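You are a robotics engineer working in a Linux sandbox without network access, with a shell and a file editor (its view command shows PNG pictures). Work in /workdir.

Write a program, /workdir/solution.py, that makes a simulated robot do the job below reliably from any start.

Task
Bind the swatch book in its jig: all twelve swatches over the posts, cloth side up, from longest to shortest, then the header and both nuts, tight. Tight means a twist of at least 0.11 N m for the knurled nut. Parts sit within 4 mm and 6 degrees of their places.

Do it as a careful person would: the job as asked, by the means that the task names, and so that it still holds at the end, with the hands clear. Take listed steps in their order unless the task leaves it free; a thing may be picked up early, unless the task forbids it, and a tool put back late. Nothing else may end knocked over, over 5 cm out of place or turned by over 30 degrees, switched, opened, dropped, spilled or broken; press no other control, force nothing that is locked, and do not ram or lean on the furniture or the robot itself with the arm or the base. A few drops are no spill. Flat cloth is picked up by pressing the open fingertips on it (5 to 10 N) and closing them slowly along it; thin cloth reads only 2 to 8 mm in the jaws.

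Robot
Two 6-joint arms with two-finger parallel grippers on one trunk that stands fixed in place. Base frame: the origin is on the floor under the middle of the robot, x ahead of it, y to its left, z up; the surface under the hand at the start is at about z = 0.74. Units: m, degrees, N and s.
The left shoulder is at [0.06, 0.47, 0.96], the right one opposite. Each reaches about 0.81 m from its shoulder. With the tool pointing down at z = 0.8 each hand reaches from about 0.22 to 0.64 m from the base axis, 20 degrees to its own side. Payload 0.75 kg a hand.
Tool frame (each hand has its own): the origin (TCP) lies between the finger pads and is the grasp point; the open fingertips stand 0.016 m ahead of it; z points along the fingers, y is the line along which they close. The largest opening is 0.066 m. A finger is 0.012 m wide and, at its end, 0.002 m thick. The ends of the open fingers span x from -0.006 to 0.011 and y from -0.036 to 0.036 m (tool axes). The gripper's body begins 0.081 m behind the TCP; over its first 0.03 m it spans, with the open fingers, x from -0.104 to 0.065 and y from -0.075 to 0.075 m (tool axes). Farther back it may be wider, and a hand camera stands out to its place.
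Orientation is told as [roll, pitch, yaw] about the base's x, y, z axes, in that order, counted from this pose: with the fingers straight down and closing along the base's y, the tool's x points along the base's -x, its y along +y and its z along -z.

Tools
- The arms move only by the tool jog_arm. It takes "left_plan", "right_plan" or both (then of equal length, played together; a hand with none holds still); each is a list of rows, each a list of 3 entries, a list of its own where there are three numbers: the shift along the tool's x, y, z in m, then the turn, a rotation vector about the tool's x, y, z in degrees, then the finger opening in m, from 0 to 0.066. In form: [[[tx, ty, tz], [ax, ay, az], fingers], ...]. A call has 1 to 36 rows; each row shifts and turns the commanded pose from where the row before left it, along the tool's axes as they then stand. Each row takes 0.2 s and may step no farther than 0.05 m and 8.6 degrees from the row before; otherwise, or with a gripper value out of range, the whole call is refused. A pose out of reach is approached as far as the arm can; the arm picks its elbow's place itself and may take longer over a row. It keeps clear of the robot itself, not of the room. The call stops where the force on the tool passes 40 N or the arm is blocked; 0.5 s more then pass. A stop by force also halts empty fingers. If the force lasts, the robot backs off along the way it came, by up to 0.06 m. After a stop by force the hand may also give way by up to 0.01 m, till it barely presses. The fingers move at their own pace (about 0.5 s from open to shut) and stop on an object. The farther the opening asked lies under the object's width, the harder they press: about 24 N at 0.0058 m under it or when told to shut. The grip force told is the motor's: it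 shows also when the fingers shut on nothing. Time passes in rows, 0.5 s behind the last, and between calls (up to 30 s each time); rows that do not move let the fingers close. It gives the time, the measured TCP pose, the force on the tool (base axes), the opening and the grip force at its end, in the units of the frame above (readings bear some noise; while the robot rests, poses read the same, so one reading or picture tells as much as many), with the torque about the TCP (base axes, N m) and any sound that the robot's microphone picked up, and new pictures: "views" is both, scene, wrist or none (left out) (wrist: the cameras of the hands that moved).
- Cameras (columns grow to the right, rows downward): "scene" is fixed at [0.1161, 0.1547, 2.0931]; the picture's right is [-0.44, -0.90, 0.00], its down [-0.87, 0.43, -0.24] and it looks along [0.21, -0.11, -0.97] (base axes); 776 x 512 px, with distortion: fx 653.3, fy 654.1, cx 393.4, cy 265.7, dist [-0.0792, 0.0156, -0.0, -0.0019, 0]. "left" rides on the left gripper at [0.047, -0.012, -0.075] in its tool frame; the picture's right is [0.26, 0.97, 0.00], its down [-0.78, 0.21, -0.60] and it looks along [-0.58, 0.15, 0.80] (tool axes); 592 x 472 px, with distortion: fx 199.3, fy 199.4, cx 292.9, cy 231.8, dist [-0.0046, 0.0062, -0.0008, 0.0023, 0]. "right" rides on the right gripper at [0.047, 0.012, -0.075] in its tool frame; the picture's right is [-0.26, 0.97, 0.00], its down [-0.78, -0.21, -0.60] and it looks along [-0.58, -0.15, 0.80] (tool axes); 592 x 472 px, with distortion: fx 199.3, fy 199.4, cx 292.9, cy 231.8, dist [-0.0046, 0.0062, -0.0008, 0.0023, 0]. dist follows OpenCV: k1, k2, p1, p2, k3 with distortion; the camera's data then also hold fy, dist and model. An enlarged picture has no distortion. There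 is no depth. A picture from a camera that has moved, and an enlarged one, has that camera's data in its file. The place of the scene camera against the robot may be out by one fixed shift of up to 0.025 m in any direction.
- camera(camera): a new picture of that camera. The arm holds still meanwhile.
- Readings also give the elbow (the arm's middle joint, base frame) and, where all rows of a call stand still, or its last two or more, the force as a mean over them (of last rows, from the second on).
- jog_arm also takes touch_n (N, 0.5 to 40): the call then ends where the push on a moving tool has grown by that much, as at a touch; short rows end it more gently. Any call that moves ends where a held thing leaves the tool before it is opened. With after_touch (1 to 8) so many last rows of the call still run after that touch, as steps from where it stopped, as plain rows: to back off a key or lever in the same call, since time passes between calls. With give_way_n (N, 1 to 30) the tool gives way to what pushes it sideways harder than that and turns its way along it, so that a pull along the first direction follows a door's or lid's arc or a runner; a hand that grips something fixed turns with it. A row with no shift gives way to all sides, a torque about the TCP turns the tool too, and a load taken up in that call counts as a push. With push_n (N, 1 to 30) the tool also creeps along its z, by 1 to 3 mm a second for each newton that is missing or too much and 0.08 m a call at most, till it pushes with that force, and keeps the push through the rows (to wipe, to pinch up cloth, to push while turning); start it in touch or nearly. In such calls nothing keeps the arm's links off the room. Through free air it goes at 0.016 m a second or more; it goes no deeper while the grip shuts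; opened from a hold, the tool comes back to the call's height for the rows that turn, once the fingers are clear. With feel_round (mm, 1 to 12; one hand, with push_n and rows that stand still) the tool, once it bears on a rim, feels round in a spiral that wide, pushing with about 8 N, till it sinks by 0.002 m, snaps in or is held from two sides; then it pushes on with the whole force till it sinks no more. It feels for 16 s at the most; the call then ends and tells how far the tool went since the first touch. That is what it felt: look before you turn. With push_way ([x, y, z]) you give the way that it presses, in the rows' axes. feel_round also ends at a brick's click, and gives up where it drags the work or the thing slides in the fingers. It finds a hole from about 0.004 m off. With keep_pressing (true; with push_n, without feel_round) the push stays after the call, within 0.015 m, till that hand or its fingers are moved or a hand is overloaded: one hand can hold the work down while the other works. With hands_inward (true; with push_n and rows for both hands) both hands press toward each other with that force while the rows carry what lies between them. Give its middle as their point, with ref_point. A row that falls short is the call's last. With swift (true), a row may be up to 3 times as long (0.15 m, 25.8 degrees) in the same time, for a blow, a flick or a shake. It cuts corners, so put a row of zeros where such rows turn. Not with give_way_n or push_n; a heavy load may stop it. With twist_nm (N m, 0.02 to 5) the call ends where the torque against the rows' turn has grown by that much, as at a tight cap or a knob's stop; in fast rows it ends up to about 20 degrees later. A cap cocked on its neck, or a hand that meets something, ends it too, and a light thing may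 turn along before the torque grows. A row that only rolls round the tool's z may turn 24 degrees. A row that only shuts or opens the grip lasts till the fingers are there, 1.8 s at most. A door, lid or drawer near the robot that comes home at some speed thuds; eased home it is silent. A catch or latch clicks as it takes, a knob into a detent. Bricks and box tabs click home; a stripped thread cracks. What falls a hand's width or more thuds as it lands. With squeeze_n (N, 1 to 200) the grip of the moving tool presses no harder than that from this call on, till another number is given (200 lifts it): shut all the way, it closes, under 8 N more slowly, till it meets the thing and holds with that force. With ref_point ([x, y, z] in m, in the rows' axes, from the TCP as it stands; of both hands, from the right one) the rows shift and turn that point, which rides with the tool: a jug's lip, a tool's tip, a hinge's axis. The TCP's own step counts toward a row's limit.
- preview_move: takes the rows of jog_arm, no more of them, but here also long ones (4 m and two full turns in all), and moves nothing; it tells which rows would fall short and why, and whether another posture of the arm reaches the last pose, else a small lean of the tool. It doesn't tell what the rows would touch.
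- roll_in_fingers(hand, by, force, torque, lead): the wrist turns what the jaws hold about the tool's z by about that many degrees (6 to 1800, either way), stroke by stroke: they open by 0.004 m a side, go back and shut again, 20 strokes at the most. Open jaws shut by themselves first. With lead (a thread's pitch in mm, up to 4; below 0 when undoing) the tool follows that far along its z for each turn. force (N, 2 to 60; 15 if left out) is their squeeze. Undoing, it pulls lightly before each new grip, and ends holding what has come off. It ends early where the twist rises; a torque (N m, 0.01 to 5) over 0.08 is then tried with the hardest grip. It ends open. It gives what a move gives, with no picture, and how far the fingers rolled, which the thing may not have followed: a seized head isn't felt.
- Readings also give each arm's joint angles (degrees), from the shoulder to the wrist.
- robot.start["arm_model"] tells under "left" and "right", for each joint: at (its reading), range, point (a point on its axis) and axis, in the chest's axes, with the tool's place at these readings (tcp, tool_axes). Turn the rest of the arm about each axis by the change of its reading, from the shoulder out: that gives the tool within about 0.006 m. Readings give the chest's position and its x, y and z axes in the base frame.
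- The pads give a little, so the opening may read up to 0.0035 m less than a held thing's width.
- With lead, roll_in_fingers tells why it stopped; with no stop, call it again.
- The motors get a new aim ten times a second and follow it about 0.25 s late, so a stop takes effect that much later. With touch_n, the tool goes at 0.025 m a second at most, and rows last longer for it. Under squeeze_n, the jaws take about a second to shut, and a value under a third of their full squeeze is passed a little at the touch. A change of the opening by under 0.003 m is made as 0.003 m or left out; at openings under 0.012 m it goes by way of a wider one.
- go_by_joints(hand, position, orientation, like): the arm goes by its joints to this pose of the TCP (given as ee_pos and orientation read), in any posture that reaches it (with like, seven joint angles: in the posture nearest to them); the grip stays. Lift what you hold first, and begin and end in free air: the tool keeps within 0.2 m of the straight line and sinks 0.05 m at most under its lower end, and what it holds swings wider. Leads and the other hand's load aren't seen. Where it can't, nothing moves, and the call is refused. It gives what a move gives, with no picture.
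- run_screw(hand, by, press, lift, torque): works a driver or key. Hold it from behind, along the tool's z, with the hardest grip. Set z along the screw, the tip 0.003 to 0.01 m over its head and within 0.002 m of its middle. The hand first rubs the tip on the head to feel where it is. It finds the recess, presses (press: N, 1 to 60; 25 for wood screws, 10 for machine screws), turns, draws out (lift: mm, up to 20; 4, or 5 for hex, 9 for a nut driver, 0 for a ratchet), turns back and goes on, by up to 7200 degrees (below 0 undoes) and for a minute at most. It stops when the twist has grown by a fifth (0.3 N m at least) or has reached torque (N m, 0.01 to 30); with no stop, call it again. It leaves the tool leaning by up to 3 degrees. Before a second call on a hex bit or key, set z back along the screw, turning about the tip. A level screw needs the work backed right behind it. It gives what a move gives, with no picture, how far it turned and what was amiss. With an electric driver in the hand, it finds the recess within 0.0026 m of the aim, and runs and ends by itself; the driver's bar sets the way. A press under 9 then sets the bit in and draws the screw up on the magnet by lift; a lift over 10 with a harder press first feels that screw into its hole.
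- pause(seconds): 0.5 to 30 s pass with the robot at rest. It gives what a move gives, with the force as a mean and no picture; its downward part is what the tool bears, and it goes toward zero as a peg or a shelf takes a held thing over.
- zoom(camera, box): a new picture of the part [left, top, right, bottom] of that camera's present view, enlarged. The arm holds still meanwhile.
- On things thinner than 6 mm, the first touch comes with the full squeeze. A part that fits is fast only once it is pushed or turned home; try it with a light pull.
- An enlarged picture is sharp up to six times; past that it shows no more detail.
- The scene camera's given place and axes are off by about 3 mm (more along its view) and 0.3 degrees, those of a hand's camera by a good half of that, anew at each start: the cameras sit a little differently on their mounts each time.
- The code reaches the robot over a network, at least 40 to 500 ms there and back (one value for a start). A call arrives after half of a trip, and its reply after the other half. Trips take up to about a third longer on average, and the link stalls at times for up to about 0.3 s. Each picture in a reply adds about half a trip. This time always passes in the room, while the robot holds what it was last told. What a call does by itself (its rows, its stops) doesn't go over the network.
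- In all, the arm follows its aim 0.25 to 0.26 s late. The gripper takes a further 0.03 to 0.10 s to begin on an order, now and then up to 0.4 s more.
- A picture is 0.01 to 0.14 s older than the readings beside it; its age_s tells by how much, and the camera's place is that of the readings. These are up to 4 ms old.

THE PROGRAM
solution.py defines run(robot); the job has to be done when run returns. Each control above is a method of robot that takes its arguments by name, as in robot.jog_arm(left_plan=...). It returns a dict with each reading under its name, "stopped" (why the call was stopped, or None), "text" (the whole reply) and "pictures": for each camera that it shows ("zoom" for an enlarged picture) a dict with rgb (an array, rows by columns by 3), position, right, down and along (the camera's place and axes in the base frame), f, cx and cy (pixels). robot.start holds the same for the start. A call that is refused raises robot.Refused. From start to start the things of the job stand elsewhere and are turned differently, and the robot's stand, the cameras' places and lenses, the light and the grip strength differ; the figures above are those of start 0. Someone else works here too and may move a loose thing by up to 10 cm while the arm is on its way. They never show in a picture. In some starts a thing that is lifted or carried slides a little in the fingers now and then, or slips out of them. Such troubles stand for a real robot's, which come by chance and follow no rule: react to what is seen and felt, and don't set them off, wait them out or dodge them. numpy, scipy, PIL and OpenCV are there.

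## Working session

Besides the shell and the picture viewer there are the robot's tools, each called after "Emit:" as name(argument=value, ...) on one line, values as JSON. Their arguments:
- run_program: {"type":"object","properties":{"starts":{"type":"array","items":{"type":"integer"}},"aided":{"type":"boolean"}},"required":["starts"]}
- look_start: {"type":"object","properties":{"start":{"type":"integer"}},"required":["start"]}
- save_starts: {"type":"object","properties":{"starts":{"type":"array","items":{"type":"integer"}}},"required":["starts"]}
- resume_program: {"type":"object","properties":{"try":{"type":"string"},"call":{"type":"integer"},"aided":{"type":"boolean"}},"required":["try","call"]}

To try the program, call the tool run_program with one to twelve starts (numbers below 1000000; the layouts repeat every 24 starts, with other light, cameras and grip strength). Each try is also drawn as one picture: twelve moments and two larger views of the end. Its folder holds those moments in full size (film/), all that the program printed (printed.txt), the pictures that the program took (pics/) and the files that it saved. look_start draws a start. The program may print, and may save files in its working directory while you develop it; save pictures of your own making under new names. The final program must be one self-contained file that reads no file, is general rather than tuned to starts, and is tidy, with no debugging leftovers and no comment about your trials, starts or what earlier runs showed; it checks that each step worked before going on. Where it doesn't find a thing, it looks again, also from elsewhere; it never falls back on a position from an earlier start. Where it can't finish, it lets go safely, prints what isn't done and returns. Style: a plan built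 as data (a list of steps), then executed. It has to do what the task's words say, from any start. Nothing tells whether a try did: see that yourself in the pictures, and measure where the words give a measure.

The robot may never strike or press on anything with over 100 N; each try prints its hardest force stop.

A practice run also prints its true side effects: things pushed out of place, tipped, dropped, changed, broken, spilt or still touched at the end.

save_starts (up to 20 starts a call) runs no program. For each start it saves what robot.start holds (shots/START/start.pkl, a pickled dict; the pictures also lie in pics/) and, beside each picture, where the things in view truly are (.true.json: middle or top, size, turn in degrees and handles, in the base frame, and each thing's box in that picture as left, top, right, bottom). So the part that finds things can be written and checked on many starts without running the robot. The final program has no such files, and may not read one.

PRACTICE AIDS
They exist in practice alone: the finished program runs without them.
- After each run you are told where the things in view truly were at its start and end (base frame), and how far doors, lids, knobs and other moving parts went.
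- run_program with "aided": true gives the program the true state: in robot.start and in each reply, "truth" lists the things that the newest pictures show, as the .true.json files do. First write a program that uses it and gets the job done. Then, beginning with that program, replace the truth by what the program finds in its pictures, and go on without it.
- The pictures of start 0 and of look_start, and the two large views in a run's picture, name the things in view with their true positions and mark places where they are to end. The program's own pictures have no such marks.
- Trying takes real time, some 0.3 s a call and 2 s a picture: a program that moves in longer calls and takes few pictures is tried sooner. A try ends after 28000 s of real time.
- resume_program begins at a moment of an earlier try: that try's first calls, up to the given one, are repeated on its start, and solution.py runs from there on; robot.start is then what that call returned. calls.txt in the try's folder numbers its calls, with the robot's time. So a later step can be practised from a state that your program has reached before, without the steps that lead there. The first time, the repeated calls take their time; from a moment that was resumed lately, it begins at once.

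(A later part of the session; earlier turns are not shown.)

```bash
cd /workdir; cat src/a_geometry.py src/b_view.py
```

```text
"""Binds the swatch book: twelve swatches over the posts, longest first, then header and nuts.

Lengths are in metres and angles in radians, except where the robot's interface asks for degrees.
A pose is a 4 x 4 matrix. A flat part's frame lies on its top face midway between its holes, with
x toward the holed end; a nut's frame lies on its top; a hand's frame lies between its fingertips.
"""
from contextlib import suppress
from dataclasses import dataclass, replace

import cv2
import numpy as np
from scipy import ndimage
from scipy.optimize import least_squares
from scipy.spatial.transform import Rotation

DEG = np.pi / 180
UP = np.array([0.0, 0.0, 1.0])
TABLE = 0.74
RIBS = 0.754

WIDTH = 0.058                 # of swatches and header
HEAD = 0.012                  # from the holes to the end of the part
HOLE_Y = 0.020
SWATCH_LENGTHS = [0.172 - 0.010 * i for i in range(12)]
SWATCH_THICK, SWATCH_HOLE = 0.005, 0.00365
HEADER_LENGTH, HEADER_THICK, HEADER_HOLE, BEVEL = 0.042, 0.010, 0.004, 0.0005
NUT_RADIUS, NUT_CROWN, NUT_FOOT, NUT_HEIGHT = 0.0083, 0.007, 0.0077, 0.016
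BACK_TOP, BACK_LENGTH, BACK_WIDTH = 0.755, 0.188, 0.072
POSTS_AHEAD = 0.076           # of the middle of the book's back
POST_TOP, POST_RADIUS, POST_CROWN, THREAD_LENGTH = 0.833, 0.003, 0.002, 0.010
TIP_ABOVE_HEADER, PITCH = 0.0096, 0.001
OPEN = 0.066


class Trouble(Exception):
    """A step did not work out."""


class Stopped(Trouble):
    """A move ended early."""


# ---------------------------------------------------------------- poses

inv = np.linalg.inv


def unit(v):
    v = np.asarray(v, float)
    return v / np.maximum(np.linalg.norm(v, axis=-1, keepdims=True), 1e-12)


def turn(rotvec):
    return cv2.Rodrigues(np.array(rotvec, float))[0]


def turn_of(R):
    return Rotation.from_matrix(R[:3, :3]).as_rotvec()


def frame(R=None, p=(0, 0, 0)):
    T = np.eye(4)
    T[:3, 3] = p
    if R is not None:
        T[:3, :3] = R
    return T


def shift(x=0.0, y=0.0, z=0.0):
    return frame(None, (x, y, z))


def level(x, y, z, yaw=0.0):
    return frame(turn((0, 0, yaw)), (x, y, z))


def apply(T, points):
    return np.asarray(points, float) @ T[:3, :3].T + T[:3, 3]


def nudge(T, d):
    return T @ frame(turn(d[3:6]), d[:3])


def gap(A, B):
    """Shift and turn from pose A to pose B, in A's axes."""
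    D = inv(A) @ B
    return np.r_[D[:3, 3], turn_of(D)]


def heading(T):
    return np.arctan2(-T[..., 0, 1], T[..., 1, 1])


def tilt(T):
    return np.arccos(np.clip(T[2, 2], -1, 1))


def levelled(T):
    return level(*T[:3, 3], heading(T))


def raised(T, z):
    return shift(z=max(z - T[2, 3], 0)) @ T


def wrap(angle):
    return (angle + np.pi) % (2 * np.pi) - np.pi


DOWN = np.diag([-1.0, 1.0, -1.0])


def pointing(lean, yaw=0.0):
    """Hand turn: fingers down, then pointed forward by lean, then turned about the vertical."""
    return frame(turn((0, 0, yaw)) @ turn((0, -lean, 0)) @ DOWN)


# ---------------------------------------------------------------- pictures and model fitting

class View:
    """A picture with its camera."""

    def __init__(self, picture):
        self.img = picture["rgb"].astype(np.float32)
        self.height, self.width = self.img.shape[:2]
        self.focal = np.array([picture["f"], picture.get("fy", picture["f"])])
        self.centre = np.array([picture["cx"], picture["cy"]])
        self.dist = np.array(picture.get("dist", np.zeros(5)), float)
        axes = np.array([picture["right"], picture["down"], picture["along"]]).T
        self.T = frame(Rotation.from_matrix(axes).as_matrix(), picture["position"])
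        self.covered = np.zeros((self.height, self.width), np.uint8)

    def pixels(self, local):
        depth = np.maximum(local[..., 2], 1e-3)
        x, y = local[..., 0] / depth, local[..., 1] / depth
        k1, k2, p1, p2, k3 = self.dist
        r = np.minimum(x * x + y * y, 5)
        g = 1 + k1 * r + k2 * r * r + k3 * r ** 3
        bent = [x * g + 2 * p1 * x * y + p2 * (r + 2 * x * x), y * g + p1 * (r + 2 * y * y) + 2 * p2 * x * y]
        return np.stack(bent, -1) * self.focal + self.centre

    def project(self, points, T=np.eye(4)):
        return self.pixels(apply(inv(self.T) @ T, points))

    def scale(self, point):
        """Pixels to the metre at a point."""
        return self.focal[0] / max(apply(inv(self.T), point)[2], 1e-3)

    def shows(self, uv, margin=2):
        u, v = uv[..., 0], uv[..., 1]
        inside = (u > margin) & (u < self.width - 1 - margin) & (v > margin) & (v < self.height - 1 - margin)
        rows, cols = np.clip(v, 0, self.height - 1).astype(int), np.clip(u, 0, self.width - 1).astype(int)
        return inside & (self.covered[rows, cols] == 0)

    def sample(self, uv):
        grid = np.asarray(uv, np.float32).reshape(len(uv), -1, 2)
        values = cv2.remap(self.img, grid[..., 0], grid[..., 1], cv2.INTER_LINEAR, borderMode=cv2.BORDER_REPLICATE)
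        return values.reshape(np.shape(uv)[:-1] + (3,))

    def cover(self, points, T=np.eye(4), margin=0.0):
        """Marks the outline of a convex body as hiding what is behind it."""
        hull = cv2.convexHull(np.clip(self.project(points, T), -9000, 9000).round().astype(np.int32))
        cv2.fillConvexPoly(self.covered, hull, 1)
        if margin >= 1:
            cv2.polylines(self.covered, [hull], True, 1, int(2 * margin))

    def patch(self, T, xs, ys):
        """The picture on a grid in a pose's xy plane, where it is seen, and the grid's points."""
        grid = np.stack(list(np.meshgrid(xs, ys, indexing="ij")) + [np.zeros((len(xs), len(ys)))], -1)
        local = apply(inv(self.T) @ T, grid)
        uv = self.pixels(local)
        return self.sample(uv), self.shows(uv) & (local[..., 2] > 0.02), apply(T, grid)

    def colour(self, T, xs, ys):
        values, seen, _ = self.patch(T, xs, ys)
        return np.median(values[seen], axis=0) if seen.sum() >= 3 else None


def whiteness(rgb):
    return rgb.min(-1)


def brightness(rgb):
    return rgb.mean(-1)


def darkness(rgb):
    return -rgb.mean(-1)


def any_colour(rgb):
    return rgb


def likeness(colour, shade=1.0):
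    """A channel that is highest for this colour, also where it is dimmed down to that share."""
    def channel(rgb):
        light = np.clip(rgb @ colour / (colour @ colour + 1), shade, 1)[..., None] if shade < 1 else 1
        return -np.linalg.norm(rgb - light * colour, axis=-1) / np.sqrt(3)
    return any_colour if colour is None else channel


def line(a, b, outward, count):
    """Edge samples, one to a row: place, tangent, outward direction."""
    a, b = np.array(a, float), np.array(b, float)
    along = (np.arange(count)[:, None] + 0.5) / count
    return np.c_[a + along * (b - a), np.tile(unit(b - a), (count, 1)), np.tile(outward, (count, 1))]


def arc(centre, radius, count, outward=1, start=0.0, span=2 * np.pi):
    angle = start + (np.arange(count) + 0.5) * span / count
    ray = np.c_[np.cos(angle), np.sin(angle), np.zeros(count)]
    return np.c_[np.array(centre) + radius * ray, np.cross(UP, ray), outward * ray]


def project_edges(view, edges, local):
    """Place, tangent and outward normal of each edge sample in the picture."""
    uv = view.pixels(apply(local, edges[:, :3]))
    along = unit(view.pixels(apply(local, edges[:, :3] + 1e-4 * edges[:, 3:6])) - uv)
    normal = np.c_[-along[:, 1], along[:, 0]]
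    outward = view.pixels(apply(local, edges[:, :3] + 1e-4 * edges[:, 6:9])) - uv
    return uv, along, normal * np.where((outward * normal).sum(1) < 0, -1, 1)[:, None]


def find_edges(view, edges, local, reach, channel):
    """Looks across each edge sample for a fall of the channel (for any step, if it has colours)."""
    uv, along, normal = project_edges(view, edges, local)
    steps = np.arange(-reach - 2, reach + 2.01, 0.5)
    across = uv[:, None] + steps[None, :, None] * normal[:, None]
    profile = channel(sum(view.sample(across + k * along[:, None]) for k in (-1.5, 0, 1.5)) / 3)
    fall = profile[:, :-2] - profile[:, 2:]
    fall = (fall[:, :-2] + 2 * fall[:, 1:-1] + fall[:, 2:]) / 4
    if fall.ndim == 3:
        fall = np.linalg.norm(fall, axis=2) / np.sqrt(3)
    steps = steps[2:-2]
    peak = np.argmax((fall * np.exp(-0.5 * (steps / reach) ** 2))[:, 1:-1], axis=1) + 1
    a, b, c = (fall[np.arange(len(peak)), peak + k] for k in (-1, 0, 1))
    offset = steps[peak] + 0.5 * np.clip(0.5 * (a - c) / np.minimum(a - 2 * b + c, -1e-6), -1, 1)
    found = uv + offset[:, None] * normal
    seen = view.shows(uv) & view.shows(found)
    return found, normal, seen, np.clip((b - 1.5) / 5, 0, 1)


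def peaks(score, least, apart, most=400):
    score = np.float32(score)
    found = np.argwhere((score == cv2.dilate(score, np.ones((2 * apart + 1,) * 2))) & (score > least))
    return found[np.argsort(-score[tuple(found.T)])][:most]


def align(view, groups, start, reach):
    """The pose, moved across the line of sight to the two places where its edges best meet those of the picture."""
    local = inv(view.T) @ start
    shrink = min(1 / (0.0005 * view.scale(start[:3, 3])), 1.0)
    small = cv2.resize(view.img, None, fx=shrink, fy=shrink, interpolation=cv2.INTER_AREA)
    half = int(reach * view.scale(start[:3, 3]) * shrink) + 1
    offsets = np.mgrid[-half:half + 1, -half:half + 1][::-1]
    score = -0.15 * (offsets ** 2).sum(0) / half ** 2
    for edges, channel, _ in groups(start):
        values = np.float32(channel(small)).reshape(small.shape[:2] + (-1,))
        slopes = np.stack([ndimage.gaussian_filter(values, (1, 1, 0), order=order) for order in ((0, 1, 0), (1, 0, 0))], -1)
        slopes = np.pad(slopes, [(half, half)] * 2 + [(0, 0)] * 2)
        uv, normals = project_edges(view, edges, local)[::2]
        for (u, v), normal in zip(((uv + 0.5) * shrink).astype(int)[view.shows(uv)], normals[view.shows(uv)]):
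            fall = -slopes[v:v + 2 * half + 1, u:u + 2 * half + 1] @ normal
            fall = fall[..., 0] if fall.shape[2] == 1 else np.linalg.norm(fall, axis=2) / np.sqrt(3)
            score += cv2.dilate(np.tanh(fall / 3), np.ones((3, 3))) / len(edges)
    best = (peaks(cv2.GaussianBlur(score, (0, 0), 1), -1, 3, 2)[:, ::-1] - half) / shrink
    return [view.T @ shift(*(offset / view.focal * local[2, 3])) @ local for offset in best]


@dataclass
class Fit:
    T: np.ndarray
    seen: np.ndarray          # for each group of edges, the share that the picture shows
    support: np.ndarray       # and the share of those that lie on an edge of the picture


def merit(fit):
    """The share of a model's edges in view that were found."""
    return fit.support @ fit.seen / max(fit.seen.sum(), 0.8)


def fit_pose(view, groups, start, doubt, search, prior=None):
    """Moves a model till its edges lie on those of the picture.

    groups(pose) lists (edges, channel, roughness); doubt is that of the prior pose along and about
    its axes; search is how far from the start the edges are looked for. As blur moves an edge
    toward its dark side, each group may also swell or shrink a little.
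    """
    to_camera = inv(view.T)
    local = to_camera @ start
    anchor = local if prior is None else to_camera @ prior
    scale = view.scale(start[:3, 3])
    member = np.vstack([np.tile(row, (len(e), 1)) for row, (e, _, _) in zip(np.eye(len(groups(start))), groups(start))])
    swell = np.zeros(member.shape[1])
    firmness = 1 / np.r_[doubt, swell + 0.4] ** 2
    for reach in np.geomspace(max(search * scale, 3.0), max(2.0, 0.0005 * scale), 5):
        sets = groups(view.T @ local)
        points = np.vstack([e[:, :3] for e, _, _ in sets])
        parts = [find_edges(view, e, local, reach, channel) for e, channel, _ in sets]
        found, normal, seen, clear = (np.concatenate(column) for column in zip(*parts))
        noise = member @ [np.hypot(0.4, rough * scale) for _, _, rough in sets]

        def misses(pose):
            return ((view.pixels(apply(pose, points)) - found) * normal).sum(1) + member @ swell
        slope = np.c_[np.array([(misses(nudge(local, 1e-5 * d)) - misses(local)) / 1e-5 for d in np.eye(6)]).T, member]
        for _ in range(4):
            miss = misses(local)
            trust = seen * clear / (1 + (miss / np.hypot(reach / 4, noise)) ** 2) ** 2 / noise ** 2
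            weight = slope.T @ (trust[:, None] * slope) + np.diag(firmness)
            step = -np.linalg.solve(weight, slope.T @ (trust * miss) + firmness * np.r_[gap(anchor, local), swell])
            local, swell = nudge(local, step[:6]), swell + step[6:]
    good = seen & (clear > 0.3) & (abs(misses(local)) < 2 * noise + 0.3)
    return Fit(view.T @ local, seen @ member / member.sum(0), good @ member / np.maximum(seen @ member, 1))
```

```bash
cd /workdir; cat src/c_arm.py
```

```text
# ---------------------------------------------------------------- an arm

JOINTS = [0, 1, 3, 4, 5, 6]
FINGERTIPS = shift(0.0025, 0, 0.016)          # in the frame of the robot's TCP
TIP_HALF = 0.0049
STRAIGHT, STRETCH = 0.606, 0.594              # from shoulder to wrist: the most there is, and the most in use
CALIBRATION_DOUBT = np.r_[np.array([0.7, 1, 1, 3, 3, 3]) * DEG,      # joint offsets
                          [0.02, 0.02, 0.01], [0.4 * DEG] * 3,       # base
                          [0.001, 0.001, 0.002], [0.2 * DEG] * 3,    # hand
                          [1.5 * DEG] * 5]                           # sag for each metre of lever
MOUNT_DOUBT = [0.002] * 3 + [0.25 * DEG] * 3
# A joint sticks till its command is this far ahead, going the negative or the positive way.
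LEAD = np.array([[-0.12, -0.3, -0.9, -0.25, -0.35, -0.2], [0.12, -0.3, 0.0, 0.2, 0.25, 0.1]]) * DEG
LEAD_DOUBT = np.array([0.08, 0.35, 0.25, 0.12, 0.15, 0.1]) * DEG
LIFT_LEAD = 3.6 * DEG                         # more for the shoulder going up, for each metre of lever
JITTER = np.array([0.0008] * 3 + [0.12 * DEG] * 3)                   # with which a command is carried out


def finger_edges(opening):
    edges = []
    for side in (-1, 1):
        near, far = np.array([TIP_HALF, side * opening / 2, 0]), np.array([-TIP_HALF, side * opening / 2, 0])
        inner, outer = np.array([-0.38, side * 0.11, -1]), np.array([0.19, side * 0.47, -1])
        back = near + (0, side * 0.00247, 0)
        edges += [line(near + 0.15 * (far - near), near + 0.85 * (far - near), (0, -side, 0), 10),
                  line(far + 0.002 * inner, far + 0.02 * inner, (0, -side, 0), 12),
                  line(back + 0.002 * outer, back + 0.02 * outer, (1, 0, 0), 12)]
    return np.vstack(edges)


def finger_corners(opening, side):
    y = opening / 2
    corners = [(TIP_HALF, y, 0), (-TIP_HALF, y, 0), (TIP_HALF, y + 0.0025, 0),
               (-0.028, y + 0.0066, -0.06), (0.0163, y + 0.031, -0.06), (0.027, y + 0.0066, -0.06)]
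    return np.array(corners) * (1, side, 1)


def ahead_of_trunk(T):
    """How much nearer to the robot's trunk a hand at the height of the table could come."""
    forward, reversed_by = T[..., 0, 2], np.maximum(T[..., 0, 0], 0)
    return T[..., 0, 3] - 0.241 - 0.018 * T[..., 0, 1] ** 2 - forward * (0.095 + 0.2 * (forward > 0) * reversed_by)


class Arm:
    """One arm: where its fingertips truly are, and how to get them somewhere in spite of friction."""

    def __init__(self, robot, name):
        self.robot, self.name = robot, name
        self.side = 1 if name == "left" else -1
        model, chest = robot.start["arm_model"][name], np.array(robot.start["chest position"])
        self.zero = np.array(model["at"])[JOINTS] * DEG
        self.limits = np.array(model["range"])[JOINTS] * DEG
        self.points = np.array(model["point"])[JOINTS] + chest
        self.axes = unit(np.array(model["axis"])[JOINTS])
        self.home = frame(Rotation.from_matrix(np.array(model["tool_axes"]).T).as_matrix(), model["tcp"] + chest)
        self.wrist = apply(inv(self.home @ FINGERTIPS), self.points[4])
        self.errors = np.zeros(len(CALIBRATION_DOUBT))
        self.lens = View(robot.start["pictures"][name])
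        self.told_mount = inv(self.home @ FINGERTIPS) @ self.lens.T
        self.mount = self.told_mount
        self.opening = OPEN
        self.held = self.load = None          # the part in the fingers, and its pose in the hand's frame
        self.taken_at = None                  # the hand's pose as it took that part
        self.read(robot.start)
        self.command, self.in_step = self.tcp, False          # after a stop, the command is only roughly known
        self.way = np.zeros(6)
        self.lead, self.lead_doubt = LEAD.ravel().copy(), np.diag(np.tile(LEAD_DOUBT, 2) ** 2)

    # ---- kinematics

    def chain(self, q):
        """The TCP as the motors would tell it, and its Jacobian."""
        R, p, axes, points = np.eye(3), np.zeros(3), [], []
        for axis, point, angle in zip(self.axes, self.points, q - self.zero):
            axes.append(R @ axis)
            points.append(R @ point + p)
            R = R @ turn(axis * angle)
            p = points[-1] - R @ point
        T = frame(R, p) @ self.home
        return T, np.c_[np.cross(axes, T[:3, 3] - points), axes].T

    def hand(self, q, errors=None):
        """The true pose of the fingertips at these joint readings."""
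        e = self.errors if errors is None else errors
        lever = self.chain(q)[1][2]
        sag = [0, e[18] * lever[1] + e[19] * lever[2], e[20] * lever[2], e[21] * lever[3], e[22] * lever[4], 0]
        base = nudge(shift(*self.points[1]), e[6:12]) @ shift(*-self.points[1])
        return nudge(base @ self.chain(q + e[:6] + sag)[0] @ FINGERTIPS, e[12:18])

    def joints_for_tcp(self, T, q):
        for _ in range(30):
            here, J = self.chain(q)
            miss = np.r_[T[:3, 3] - here[:3, 3], turn_of(T @ inv(here))]
            if abs(miss).max() < 2e-6:
                return q
            step = np.linalg.solve(J.T @ J + 1e-7 * np.eye(6), J.T @ miss)
            q = q + step * min(1.0, 0.3 / abs(step).max())
        raise Trouble("a pose is out of reach")

    def joints_for(self, T, q):
        for _ in range(3):
            q = self.joints_for_tcp(T @ inv(self.hand(q)) @ self.chain(q)[0], q)
        return q

    def outstretch(self, T):
        """The line from the shoulder to the wrist for a pose of the hand."""
        return T[..., :3, :3] @ self.wrist + T[..., :3, 3] - self.points[1] - self.errors[6:9]

    def slopes(self, T):
        """How steeply the upper arm rises, and how far the wrist is bent, for a pose of the hand."""
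        span = self.outstretch(T)
        length = np.linalg.norm(span, axis=-1)
        rise, fold = np.arcsin(span[..., 2] / length), np.arccos(np.minimum(length / STRAIGHT, 1))
        forearm = unit(span * (1, 1, 0)) * np.cos(rise - fold)[..., None] + UP * np.sin(rise - fold)[..., None]
        bend = np.arccos(np.clip((forearm * T[..., :3, 2]).sum(-1), -1, 1))
        return rise + fold, np.where(T[..., 2, 2] < forearm[..., 2] + 0.3 * bend, bend, 0)

    @property
    def lowest_slope(self):
        return self.slopes(self.hand(np.array([35 * DEG, self.limits[1, 1], 40 * DEG, 0, 25 * DEG, 0])))[0]

    def azimuth(self, T):
        """The direction from the shoulder to a place."""
        return np.arctan2(T[..., 1, 3] - self.points[1, 1], T[..., 0, 3] - self.points[1, 0])

    def allowed(self, q):
        margin = np.array([3, 0, 22, 3, 3, 4]) * DEG
        return bool(np.all((q > self.limits[:, 0] + margin) & (q < self.limits[:, 1] - margin)) and q[4] > 8 * DEG)

    def posture(self, T):
        """Joint readings that put the hand there, elbow up; None if there are none."""
        span = self.outstretch(T)
        if np.linalg.norm(span) > STRETCH or np.hypot(*span[:2]) < 0.15:
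            return None
        azimuth = np.arctan2(span[1], span[0])
        q = np.array([-self.side * azimuth, 20 * DEG, 90 * DEG, 0, 60 * DEG, -self.side * wrap(azimuth - heading(T))])
        try:
            q = self.joints_for(T, q)
        except Trouble:
            return None
        q[5] = wrap(q[5])
        told = self.chain(q)[0] @ FINGERTIPS
        return q if self.allowed(q) and (told[2, 3] > TABLE + 0.1 or ahead_of_trunk(told) > 0.004) else None

    def pulled_in(self, T, spare=0.002):
        """The pose, drawn toward the shoulder as far as the reach demands."""
        span = self.outstretch(T)
        excess = np.hypot(*span[:2]) - np.sqrt((STRETCH - spare) ** 2 - span[2] ** 2)
        return shift(*(-max(excess, 0) * unit(span[:2]))) @ T

    # ---- readings

    def read(self, reply):
        self.reply = reply
        R = Rotation.from_euler("xyz", reply[self.name + "_orientation"], degrees=True).as_matrix() @ DOWN
        self.tcp = frame(R, reply[self.name + "_ee_pos"])
        self.width = reply[self.name + "_gripper_width"]
        q = np.array(reply[self.name + "_joint angles"])[JOINTS] * DEG
        here, J = self.chain(q)
        weigh = np.diag([1e4] * 3 + [1e3] * 3) ** 2
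        miss = np.r_[self.tcp[:3, 3] - here[:3, 3], turn_of(self.tcp @ inv(here))]
        self.q = q + np.linalg.solve(J.T @ weigh @ J + 1e6 * np.eye(6), J.T @ weigh @ miss)

    @property
    def pose(self):
        return self.hand(self.q) @ inv(self.chain(self.q)[0]) @ self.tcp

    def look(self, points=None, T=np.eye(4)):
        """A picture from the hand's camera; enlarged around the points, if any are given."""
        if points is None:
            view = View(self.robot.camera(camera=self.name)["pictures"][self.name])
        else:
            self.lens.T = self.pose @ self.mount
            view = enlarged(self.robot, self.name, self.lens, apply(T, points))
        told = view.T @ inv(self.told_mount) @ inv(FINGERTIPS)
        view.hand = self.hand(self.q) @ inv(self.chain(self.q)[0]) @ told
        view.T = view.hand @ self.mount
        for side in (-1, 1):
            view.cover(finger_corners(self.width, side), view.hand, margin=2 + view.focal[0] / 200)
        return view

    # ---- motion

    def swing_to(self, q):
        """A free move by the joints, which also makes the commanded pose known."""
        goal = self.chain(q + self.lead_at(q, np.zeros(6))[0])[0]
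        angles = Rotation.from_matrix(goal[:3, :3] @ DOWN).as_euler("xyz", degrees=True)
        self.read(self.robot.go_by_joints(hand=self.name, position=goal[:3, 3].tolist(), orientation=angles.tolist(),
                                          like=np.insert(q / DEG, 2, 0).tolist()))
        self.command, self.in_step, self.way = goal, True, np.zeros(6)

    def leg(self, A, B, q, step):
        """Joint readings, a row apart, that take the hand from A to B with the wrist on a straight line."""
        start, end = apply(A, self.wrist), apply(B, self.wrist)
        yaw = wrap(heading(B) - heading(A))
        for spin in (yaw, yaw - np.sign(yaw) * 2 * np.pi):
            rest = turn_of(inv(A) @ level(0, 0, 0, -spin) @ B)
            count = int(np.ceil(max(np.linalg.norm(B[:3, 3] - A[:3, 3]) / step, np.linalg.norm(end - start) / step,
                                    np.hypot(spin, np.linalg.norm(rest)) / min(8 * DEG, step * 6), 1)))
            path = [q]
            for t in np.arange(1, count + 1) / count:
                R = turn((0, 0, t * spin)) @ A[:3, :3] @ turn(t * rest)
                path.append(self.joints_for(frame(R, start + t * (end - start) - R @ self.wrist), path[-1]))
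            if all(self.allowed(p) for p in path[-1:]) and max(abs(p[5]) for p in path) < self.limits[5, 1]:
                return path[1:]
        raise Trouble("the joints do not allow a move")

    def move(self, *poses, step=0.03, free=True, **options):
        """Takes the hand through the poses; free says that nothing should hold it back."""
        path, last = [], self.pose
        for T in poses:
            path += self.leg(last, T, path[-1] if path else self.q, step)
            last = T
        self.follow(path, free, **options)

    def lead_at(self, q, way):
        """How far the command has to be ahead of the joints, and how that rests on what was learnt."""
        share = np.c_[np.diag(1 - way), np.diag(1 + way)] / 2
        lead = share @ self.lead
        lead[1] += share[1, 1] * LIFT_LEAD * self.chain(q)[1][2, 1]
        return lead, share

    def follow(self, path, free=True, **options):
        """Plays joint readings as rows, each led by the lag that friction and sag will cause."""
        stuck_at, before, way, aims = self.q, self.q, np.zeros(6), []
        for q in path:
            moving = abs(q - stuck_at) > 0.04 * DEG
            way, stuck_at = np.where(moving, np.sign(q - stuck_at), way), np.where(moving, q, stuck_at)
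            aims.append(np.minimum(q + self.lead_at(q, way)[0], self.limits[:, 1] - 0.2 * DEG))
        self.play([self.chain(q)[0] for q in aims], **options)
        self.way = np.where(way == 0, self.way, way)
        if free and self.in_step:
            self.learn(aims[-1] - self.q, way, self.q - before, len(path) > 1)

    def learn(self, lag, way, travel, surely_moved):
        """Updates the leads from the joints that slid, or that should have and did not."""
        drift = np.tile(LEAD_DOUBT, 2) * (0.12 + 0.6 * abs(travel[1:5]).max())
        self.lead_doubt += np.diag(drift ** 2)
        expected, share = self.lead_at(self.q, way)
        surprise = lag - expected
        telling = (way != 0) & (surely_moved | (way * travel > 0.05 * DEG) | (way * surprise > 0))
        spread = inv(self.chain(self.q)[1]) * JITTER
        noise = (spread @ spread.T + np.diag(LEAD_DOUBT / 4) ** 2)[np.ix_(telling, telling)]
        share = share[telling]
        gain = self.lead_doubt @ share.T @ inv(share @ self.lead_doubt @ share.T + noise)
        self.lead += gain @ surprise[telling]
        self.lead_doubt -= gain @ share @ self.lead_doubt

    def play(self, commands, **options):
        rows, aims = [], [self.command]
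        for T in commands:
            d = gap(aims[-1], T)
            count = int(max(np.linalg.norm(d[:3]) / 0.048, np.linalg.norm(d[3:]) / (8.4 * DEG))) + 1
            for k in range(count):
                d = gap(aims[-1], T) / (count - k)
                rows.append([d[:3].tolist(), (d[3:] / DEG).tolist(), self.opening])
                aims.append(nudge(aims[-1], d))
        for first in range(0, len(rows), 36):
            self.read(self.robot.jog_arm(**{self.name + "_plan": rows[first:first + 36]}, **options))
            self.command = aims[min(first + 36, len(rows))]
            if self.reply["stopped"] or "out of reach" in self.reply["text"]:
                self.command, self.in_step = self.chain(self.q + self.lead_at(self.q, np.zeros(6))[0])[0], False
                raise Stopped(self.reply["stopped"] or "a pose is out of reach")

    def grip(self, opening):
        self.opening = opening
        self.play([self.command])

    def creep(self, T, point=(0, 0, 0), free=True, stir=0.0):
        """A short move that brings a point riding with the hand to where it is at this pose, and stirs it there.

        The hand rather leans a little than turn back a stiff joint, which would land less exactly.
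        """
        weigh = 1 / np.array([0.0002, 0.0002, 0.0005, 1.0 * DEG, 1.0 * DEG, 0.2 * DEG])
        ease = np.array([5, 1, 1, 5, 5, 5]) * DEG
        for _ in range(3):
            q = self.q
            for _ in range(2):
                here, (tcp, J) = self.hand(q) @ inv(self.hand(self.q)) @ self.pose, self.chain(q + self.errors[:6])
                J[:3] += np.cross(J[3:].T, apply(inv(here @ inv(FINGERTIPS)), apply(here, point)) @ tcp[:3, :3].T).T
                miss = np.r_[apply(T, point) - apply(here, point), turn_of(T @ inv(here))]
                q = q + np.linalg.lstsq(np.r_[weigh[:, None] * J, np.diag(1 / ease)], np.r_[weigh * miss, (self.q - q) / ease], rcond=None)[0]
            slight = ((q - self.q) * self.way < 0) & (abs(q - self.q) < np.array([0, 0.2, 0.5, 0, 0, 0]) * DEG)
            ease = np.where(slight, 1e-6, ease)
        count = int(np.linalg.norm(apply(T, point) - apply(self.pose, point)) / 0.005) + 1
        path = [self.q + (q - self.q) * (k + 1) / count for k in range(count)]
        if stir:
            sway = np.linalg.pinv(J[:2] * (1, 0, 0, 0, 1, 0))
            path += [q + sway @ (np.cos(k * 0.8), np.sin(k * 0.8)) * stir * np.sin(np.pi * k / 24) for k in range(1, 25)]
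        self.follow(path, free)

    def miss(self, T, point=(0, 0, 0)):
        return apply(self.pose, point) - apply(T, point)

    def settle(self, T, point=(0, 0, 0), across=0.001, height=0.002, tries=5):
        """Creeps till the point is at its place; tells whether it got there."""
        for attempt in range(tries + 1):
            miss = self.miss(T, point)
            askew = abs(turn_of(self.pose @ inv(T))[2]) * HOLE_Y
            note("   settle", attempt, mm(miss), mm(askew))
            if np.hypot(*miss[:2]) + askew < across and abs(miss[2]) < height:
                return True
            if attempt < tries:
                self.creep(T, point)
        return False


def enlarged(robot, camera, whole, points):
    """An enlarged picture of the part of a camera's view that holds the points."""
    uv = whole.project(points)
    size = np.array([whole.width, whole.height], float)
    low, high = np.clip(uv.min(0), 0, size), np.clip(uv.max(0), 0, size)
    half = size / 2 * np.clip(((high - low) / size).max(), 1 / 6, 0.98)
    middle = np.clip((low + high) / 2, half, size - half)
    box = [int(v) for v in np.r_[middle - half, middle + half]]
    return View(robot.zoom(camera=camera, box=box)["pictures"]["zoom"])
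```

```bash
cd /workdir; cat src/d_parts.py
```

```text
# ---------------------------------------------------------------- the parts and how they look

CLEARLY, LEAST_MERIT = 0.85, {"swatch": 0.7, "header": 0.55, "nut": 0.7}


@dataclass(eq=False)
class Part:
    kind: str                 # "swatch", "header" or "nut"
    name: str
    length: float
    thick: float
    post: float = 0.0         # a nut's place across the book
    T: np.ndarray = None      # where it was last seen, None if that is not known
    placed: bool = False
    tint: np.ndarray = None   # a swatch's colour against the table's
    to_go: float = 0.0        # how far a nut on its post has yet to run down, by the count of its turns
    missed: int = 0           # how many looks in a row have not shown it there

    def corners(self, grow=0.0):
        if self.kind == "nut":
            outline = arc((0, 0, 0), NUT_RADIUS + grow, 12)[:, :2]
        else:
            outline = [(x, y) for x in (HEAD + grow, HEAD - self.length - grow) for y in (-WIDTH / 2 - grow, WIDTH / 2 + grow)]
        return np.array([(x, y, z) for x, y in outline for z in (0, -self.thick)])

    def footprint(self):
        low, high = self.corners().min(0), self.corners().max(0)
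        return np.array([(x, y, 0) for x in np.linspace(low[0], high[0], int(self.length / 0.008) + 2) for y in np.linspace(low[1], high[1], 7)])

    def middle(self):
        return np.array([0 if self.kind == "nut" else HEAD - self.length / 2, 0, 0])


def box_outline(front, back, half, sides="fblr", z=0.0):
    """The front, back, left and right edge of a level rectangle."""
    edges = []
    for name, a, b, outward in (("f", (front, -half), (front, half), (1, 0, 0)), ("b", (back, -half), (back, half), (-1, 0, 0)),
                                ("l", (back, half), (front, half), (0, 1, 0)), ("r", (back, -half), (front, -half), (0, -1, 0))):
        if name in sides:
            a, b = np.r_[a, z], np.r_[b, z]
            inset, count = 0.002 * unit(b - a), int(np.clip(np.linalg.norm(b - a) / 0.003, 6, 30))
            edges.append(line(a + inset, b - inset, outward, count))
    return np.vstack(edges)


def hole_rims(radius):
    return np.vstack([arc((0, y, 0), radius, 12, outward=-1) for y in (-HOLE_Y, HOLE_Y)])


def eye_in(view, T):
    return apply(inv(T), view.T[:3, 3])


def cloth_colour(view, T):
    return view.colour(T, np.linspace(-0.044, -0.018, 9), np.linspace(-0.022, 0.022, 15))


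def swatch_edges(view, part, T):
    """Its holes, the outline of its head, and the sides, the tail and the front edge of its cloth."""
    cloth, tail = likeness(cloth_colour(view, T)), HEAD - part.length
    groups = [(hole_rims(SWATCH_HOLE), whiteness, 0.0001), (box_outline(HEAD, -HEAD, WIDTH / 2, "flr"), whiteness, 0.0001)]
    groups += [(box_outline(-HEAD, tail, WIDTH / 2, sides), cloth, rough) for sides, rough in (("lr", 0.0003), ("b", 0.001), ("f", 0.0002))]
    return lambda pose: groups


def header_edges(view, part, T):
    """Its holes, the far edges of its top, and the upper and lower edges of the sides in view."""
    colour, box = view.colour(T, np.linspace(-0.008, 0.009, 7), np.linspace(-0.013, 0.013, 9)), (HEAD, HEAD - part.length, WIDTH / 2)
    x, y, _ = eye_in(view, T)
    near = [name for name, facing in zip("fblr", (x > box[0], x < box[1], y > box[2], y < -box[2])) if facing]
    groups = [(hole_rims(HEADER_HOLE), likeness(colour), 0.0001), (box_outline(*box, set("fblr") - set(near)), likeness(colour), 0.0001)]
    if near:
        groups += [(box_outline(*box, near), brightness, 0.0001), (box_outline(*box, near, BEVEL - part.thick), likeness(colour, 0.2), 0.0005)]
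    return lambda pose: groups


def cylinder_sides(eye, centre, radius, top, bottom, count):
    """The two lines along which an upright cylinder turns away from the eye."""
    to_eye = eye[:2] - centre
    middle, half = np.arctan2(to_eye[1], to_eye[0]), np.arccos(min(radius / np.linalg.norm(to_eye), 1))
    rays = [np.array([np.cos(middle + s * half), np.sin(middle + s * half), 0]) for s in (-1, 1)]
    return np.vstack([line(np.r_[centre, top] + radius * r, np.r_[centre, bottom] + radius * r, r, count) for r in rays]), middle, half


def nut_edges(view, part, T):
    def groups(pose):
        eye = eye_in(view, pose)
        sides, middle, half = cylinder_sides(eye, np.zeros(2), NUT_RADIUS, -0.003, -NUT_HEIGHT + 0.003, 7)
        crown = NUT_RADIUS if eye[2] > 0.5 else NUT_CROWN
        foot = arc((0, 0, -NUT_HEIGHT), NUT_FOOT, 14, start=middle - 0.6 * half, span=1.2 * half)
        return [(arc((0, 0, 0), crown, 24), any_colour, 0.0001), (np.vstack([sides, foot]), any_colour, 0.0002)]
    return groups


def tip_edges(view):
    def groups(pose):
        sides, middle, _ = cylinder_sides(eye_in(view, pose), np.zeros(2), POST_RADIUS - 0.0001, -0.0015, -0.008, 10)
        return [(arc((0, 0, 0), POST_CROWN, 10, start=middle + np.pi - 1.3, span=2.6), any_colour, 0.00005), (sides, any_colour, 0.0001),
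                (arc((0, 0, 0), POST_CROWN, 8, start=middle - 1.3, span=2.6), any_colour, 0.0001)]
    return groups


def edges_of(view, part, T):
    return {"swatch": swatch_edges, "header": header_edges, "nut": nut_edges}[part.kind](view, part, T)


def fit_part(view, part, start, doubt, search, prior=None):
    return fit_pose(view, edges_of(view, part, start), start, doubt, search, prior)


def locate(view, part, expected, doubt, reach):
    """Fits a part that may be as far as reach from where it is expected."""
    starts = [expected] + align(view, edges_of(view, part, expected), expected, reach)
    return max((fit_part(view, part, start, doubt, 0.0015, expected) for start in starts), key=merit)


def best_pose(view, part, guesses, reach):
    """Tries pairs of a pose and its doubt till one fits clearly; gives the best fit's pose, None if none will do."""
    fits = []
    for T, doubt in guesses:
        fits.append(locate(view, part, T, doubt, reach))
        note("    fit", part.name, "%.2f" % merit(fits[-1]), dshow(gap(T, fits[-1].T)), fits[-1].seen.round(2), fits[-1].support.round(2))
        if merit(fits[-1]) > CLEARLY:
            break
    best = max(fits, key=merit)
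    return best.T if merit(best) > LEAST_MERIT[part.kind] else None


def convincing(fit, least=0.6):
    """Whether the first two groups of edges, which tell what the thing is, were both found."""
    return bool(np.all(fit.seen[:2] > 0.35) and np.all(fit.support[:2] > least))


def fit_tip(view, header, y):
    """The place of the tip of the post that stands out of this hole of the header; None if it does not show."""
    middle = levelled(header) @ shift(0, y, TIP_ABOVE_HEADER)
    away = unit((middle[:3, 3] - view.T[:3, 3]) * (1, 1, 0))
    fits = [fit_pose(view, tip_edges(view), shift(*(along * away + aside * np.cross(UP, away))) @ middle,
                     [0.001, 0.001, 0.0002, 1e-4, 1e-4, 1e-4], 0.0005, middle)
            for along in (-0.001, 0, 0.001) for aside in (-0.0005, 0.0005)]
    best = max(fits, key=merit)
    note("  tip", mm(gap(middle, best.T)[:3]), best.seen.round(2), best.support.round(2))
    return best.T[:3, 3] if merit(best) > 0.72 and np.linalg.norm(gap(middle, best.T)[:2]) < 0.0025 else None


def sight_post(view, tip, reach):
    """How far to the left and up a post appears from this tip, found by its thread; None if it does not show."""
    grain, eye = 0.0001, eye_in(view, tip)
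    upright = tip @ frame(turn((0, 90 * DEG, 0)))
    downs, lefts = np.arange(-0.002, 0.025, grain), np.arange(-0.006 - reach, 0.006 + reach, grain)
    values, seen, _ = view.patch(upright, downs, lefts)
    grey = values.mean(2)

    def along_post(img, top, bottom):
        rows = (downs > top) & (downs < bottom)
        return (img * seen)[rows].sum(0) / np.maximum(seen[rows].sum(0), 20)

    def beside(profile, offset):
        return [ndimage.shift(profile, side * offset / grain, order=1) for side in (-1, 1)]
    ripple = ndimage.uniform_filter1d(grey, 10, axis=1)
    ripple = abs(ndimage.gaussian_filter1d(ripple, 1.5, axis=0) - ndimage.uniform_filter1d(ripple, 10, axis=0))
    ripple = ndimage.uniform_filter1d(along_post(np.tanh(ripple / 4), 0.004, 0.01), 45)
    edge = np.linalg.norm(ndimage.gaussian_filter(values, (8, 1.2, 0), order=(0, 1, 0)), axis=2)
    edge = along_post(np.tanh(edge / 6), 0.003, 0.025)
    radius = POST_RADIUS * np.hypot(*eye[:2]) / abs(eye[0]) - 0.00005
    score = np.sqrt(np.prod(beside(edge, radius), axis=0)) + ripple - np.mean(beside(ripple, 0.0052), axis=0)
    column = np.argmax(score * (abs(lefts) < reach))
    middle = abs(lefts - lefts[column]) < 0.0018
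    shade = ndimage.uniform_filter1d(values[:, middle].mean(1), 20, axis=0)
    rough = ndimage.uniform_filter1d(abs(ndimage.gaussian_filter(grey, (1.2, 3), order=(1, 0)))[:, middle].mean(1), 20)
    step = np.linalg.norm(np.roll(shade, 10, axis=0) - np.roll(shade, -10, axis=0), axis=1) / np.sqrt(3)
    fall = (step + 4 * np.roll(rough, 8) - 12 * np.roll(rough, -14)) * ndimage.minimum_filter1d(seen[:, middle].all(1), 30)
    expected = THREAD_LENGTH + POST_RADIUS * eye[2] / np.hypot(*eye[:2])
    row = np.argmax(fall * (abs(downs - expected) < reach))
    note("   post score %.2f fall %.0f" % (score[column], fall[row]))
    return None if score[column] < 0.45 or fall[row] < 12 else (lefts[column], expected - downs[row])


def fit_posts(view, posts, reach):
    """The pose of the posts' tips near the given one; None unless both show."""
    rows, sighted = list(np.diag(1 / np.array([0.002, 0.003, 0.001]))), [0, 0, 0]
    for y in (-HOLE_Y, HOLE_Y):
        tip = posts @ shift(y=y)
        found, eye = sight_post(view, tip, reach), eye_in(view, tip) + THREAD_LENGTH * UP
        if found is None:
            return None
        rows += [np.array([-eye[1] / eye[0], 1, 0]) / 0.0001, np.array([-eye[2] / eye[0], 0, 1]) / 0.0003]
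        sighted += [found[0] / 0.0001, found[1] / 0.0003]
    offset, strain = np.linalg.lstsq(np.array(rows), sighted, rcond=None)[:2]
    return posts @ shift(*offset) if strain[0] < 40 else None


# ---------------------------------------------------------------- searching a level plane in a picture

CELL = 0.001


def doubt_of(depth, slope):
    """The doubt about a pose that a search has found."""
    return [0.03, 0.03, depth, slope, slope, 0.1]


def span(middle, half):
    return np.arange(middle - half, middle + half, CELL)


def find_heads(view, z, xs, ys):
    """Poses of white heads with two holes; which way each points is left open."""
    values, seen, points = view.patch(shift(z=z), xs, ys)
    white = cv2.GaussianBlur(whiteness(values), (0, 0), 0.8)
    ring = np.min([np.roll(white, (round(6.2 * np.cos(a)), round(6.2 * np.sin(a))), (0, 1)) for a in np.arange(8) * np.pi / 4], axis=0)
    holes = peaks(cv2.GaussianBlur((ring - white) / (ring + 20) * seen * (ring > 70), (0, 0), 0.8), 0.08, 3)
    places, levels = points[tuple(holes.T)], ring[tuple(holes.T)]
    heads = []
    for i, j in np.argwhere(np.triu(abs(np.linalg.norm(places[:, None] - places, axis=2) - 2 * HOLE_Y) < 0.006)):
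        across = places[i] - places[j]
        T = level(*(places[i] + places[j]) / 2, np.arctan2(-across[0], across[1]))
        between, shown, _ = view.patch(T, np.linspace(-0.008, 0.008, 9), np.linspace(-0.012, 0.012, 13))
        if shown.mean() > 0.6 and np.percentile(whiteness(between[shown]), 3) > 0.8 * min(levels[i], levels[j]):
            red, _, blue = np.median(between[shown], axis=0)
            if blue < 1.2 * red:
                heads.append(T)
    return heads


def cloth_length(view, T):
    """The length of a swatch with this head: as far as the first step in colour behind it."""
    xs = -np.arange(0.02, 0.19, CELL / 2)
    values = view.patch(T, xs, np.linspace(-0.025, 0.025, 26))[0]
    values = ndimage.uniform_filter(values, (2, 5, 1))
    step = np.median(np.linalg.norm(values[6:] - values[:-6], axis=2), axis=1)
    first = np.argmax(step > 14 + 2 * np.median(step[:40]))
    return HEAD - xs[3 + first + np.argmax(step[first:first + 6])]


def find_swatches(view, z, xs, ys, doubt):
    """Pose and length of each swatch that lies cloth side up, the clearest first."""
    fits, found = [], []
    for head in find_heads(view, z, xs, ys):
        ways = [fit_part(view, Part("swatch", "", max(cloth_length(view, T), SWATCH_LENGTHS[-1]), SWATCH_THICK), T, doubt, 0.002)
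                for T in (head, head @ level(0, 0, 0, np.pi))]
        fits.append(max(ways, key=lambda fit: fit.support[2] + 0.3 * fit.support[3]))
    for fit in sorted(fits, key=lambda fit: -fit.support.sum()):
        length = cloth_length(view, fit.T)
        new = all(np.linalg.norm(gap(fit.T, T)[:2]) > 0.02 for T, _ in found)
        if new and convincing(fit, 0.7) and fit.support[2] > 0.4 and length > 0.05:
            found.append((fit.T, length))
    return found


def best_rectangle(score, points, length, width, yaws):
    """The pose (of its middle) of the rectangle that stands out most from a band around it."""
    reach = int(np.hypot(length, width) / 2 / CELL) + 8
    x, y = np.mgrid[-reach:reach + 1, -reach:reach + 1] * CELL
    best = (-np.inf, None)
    for yaw in yaws:
        out = np.maximum(abs(x * np.cos(yaw) + y * np.sin(yaw)) - length / 2, abs(y * np.cos(yaw) - x * np.sin(yaw)) - width / 2)
        inside, band = out < 0, (out > 0) & (out < 0.006)
        match = cv2.filter2D(np.float32(score), -1, np.float32(inside / inside.sum() - band / band.sum()), borderType=cv2.BORDER_CONSTANT)
        at = np.unravel_index(np.argmax(match), match.shape)
        if match[at] > best[0]:
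            best = (match[at], level(*points[at], yaw))
    return best


def navy(ratio):
    """How much a colour, given as its ratio to the table's, is that of the book's covers."""
    red, green, blue = np.moveaxis(ratio, -1, 0)
    tint = (blue - red) / (blue + red + 0.05)
    return np.clip((tint - 0.08) / 0.1, 0, 1) * (tint < 0.5) * (green > 0.25) * (green < 1.2) * (green < 0.9 * blue) * (green > red)


def find_header(view, part, table, z, xs, ys, doubt):
    values, seen, points = view.patch(shift(z=z), xs, ys)
    match, T = best_rectangle(navy(values / table) * seen, points, part.length, WIDTH, np.arange(0, 180, 7.5) * DEG)
    if match < 0.35:
        return None

    def lettering(pose):
        return np.percentile(view.patch(pose, span(-0.018, 0.006), span(0, 0.013))[0][..., 0], 90)
    T = max((T @ level(0, 0, 0, yaw) @ shift(*-part.middle()) for yaw in (0, np.pi)), key=lettering)
    fit = fit_part(view, part, T, doubt, 0.003)
    return fit.T if convincing(fit, 0.5) else None


def find_nuts(view, table, z, xs, ys, doubt, most):
    values, seen, points = view.patch(shift(z=z), xs, ys)
    red, green, blue = np.moveaxis(values / table, -1, 0)
    brass = np.maximum(np.clip(((green - blue) / (green + blue + 0.05) - 0.12) / 0.15, 0, 1) * (red > 0.7 * green) * (green > 0.7),
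                       np.clip((green - 1.55) / 0.2, 0, 1)) * seen
    radius = np.hypot(*np.mgrid[-15:16, -15:16]) * CELL
    top, ring = radius < NUT_RADIUS - CELL, (radius > NUT_RADIUS + CELL) & (radius < 0.015)
    score = cv2.filter2D(np.float32(brass), -1, np.float32(top / top.sum() - ring / ring.sum()))
    nuts, nut = [], Part("nut", "", 2 * NUT_RADIUS, NUT_HEIGHT)
    for at in peaks(score, 0.45, 8, most + 6):
        fit = fit_part(view, nut, level(*points[tuple(at)]), doubt[:3] + [1e-4] * 3, 0.002)
        if fit.support[0] > 0.7:
            nuts.append(fit.T)
    return nuts[:most]
```

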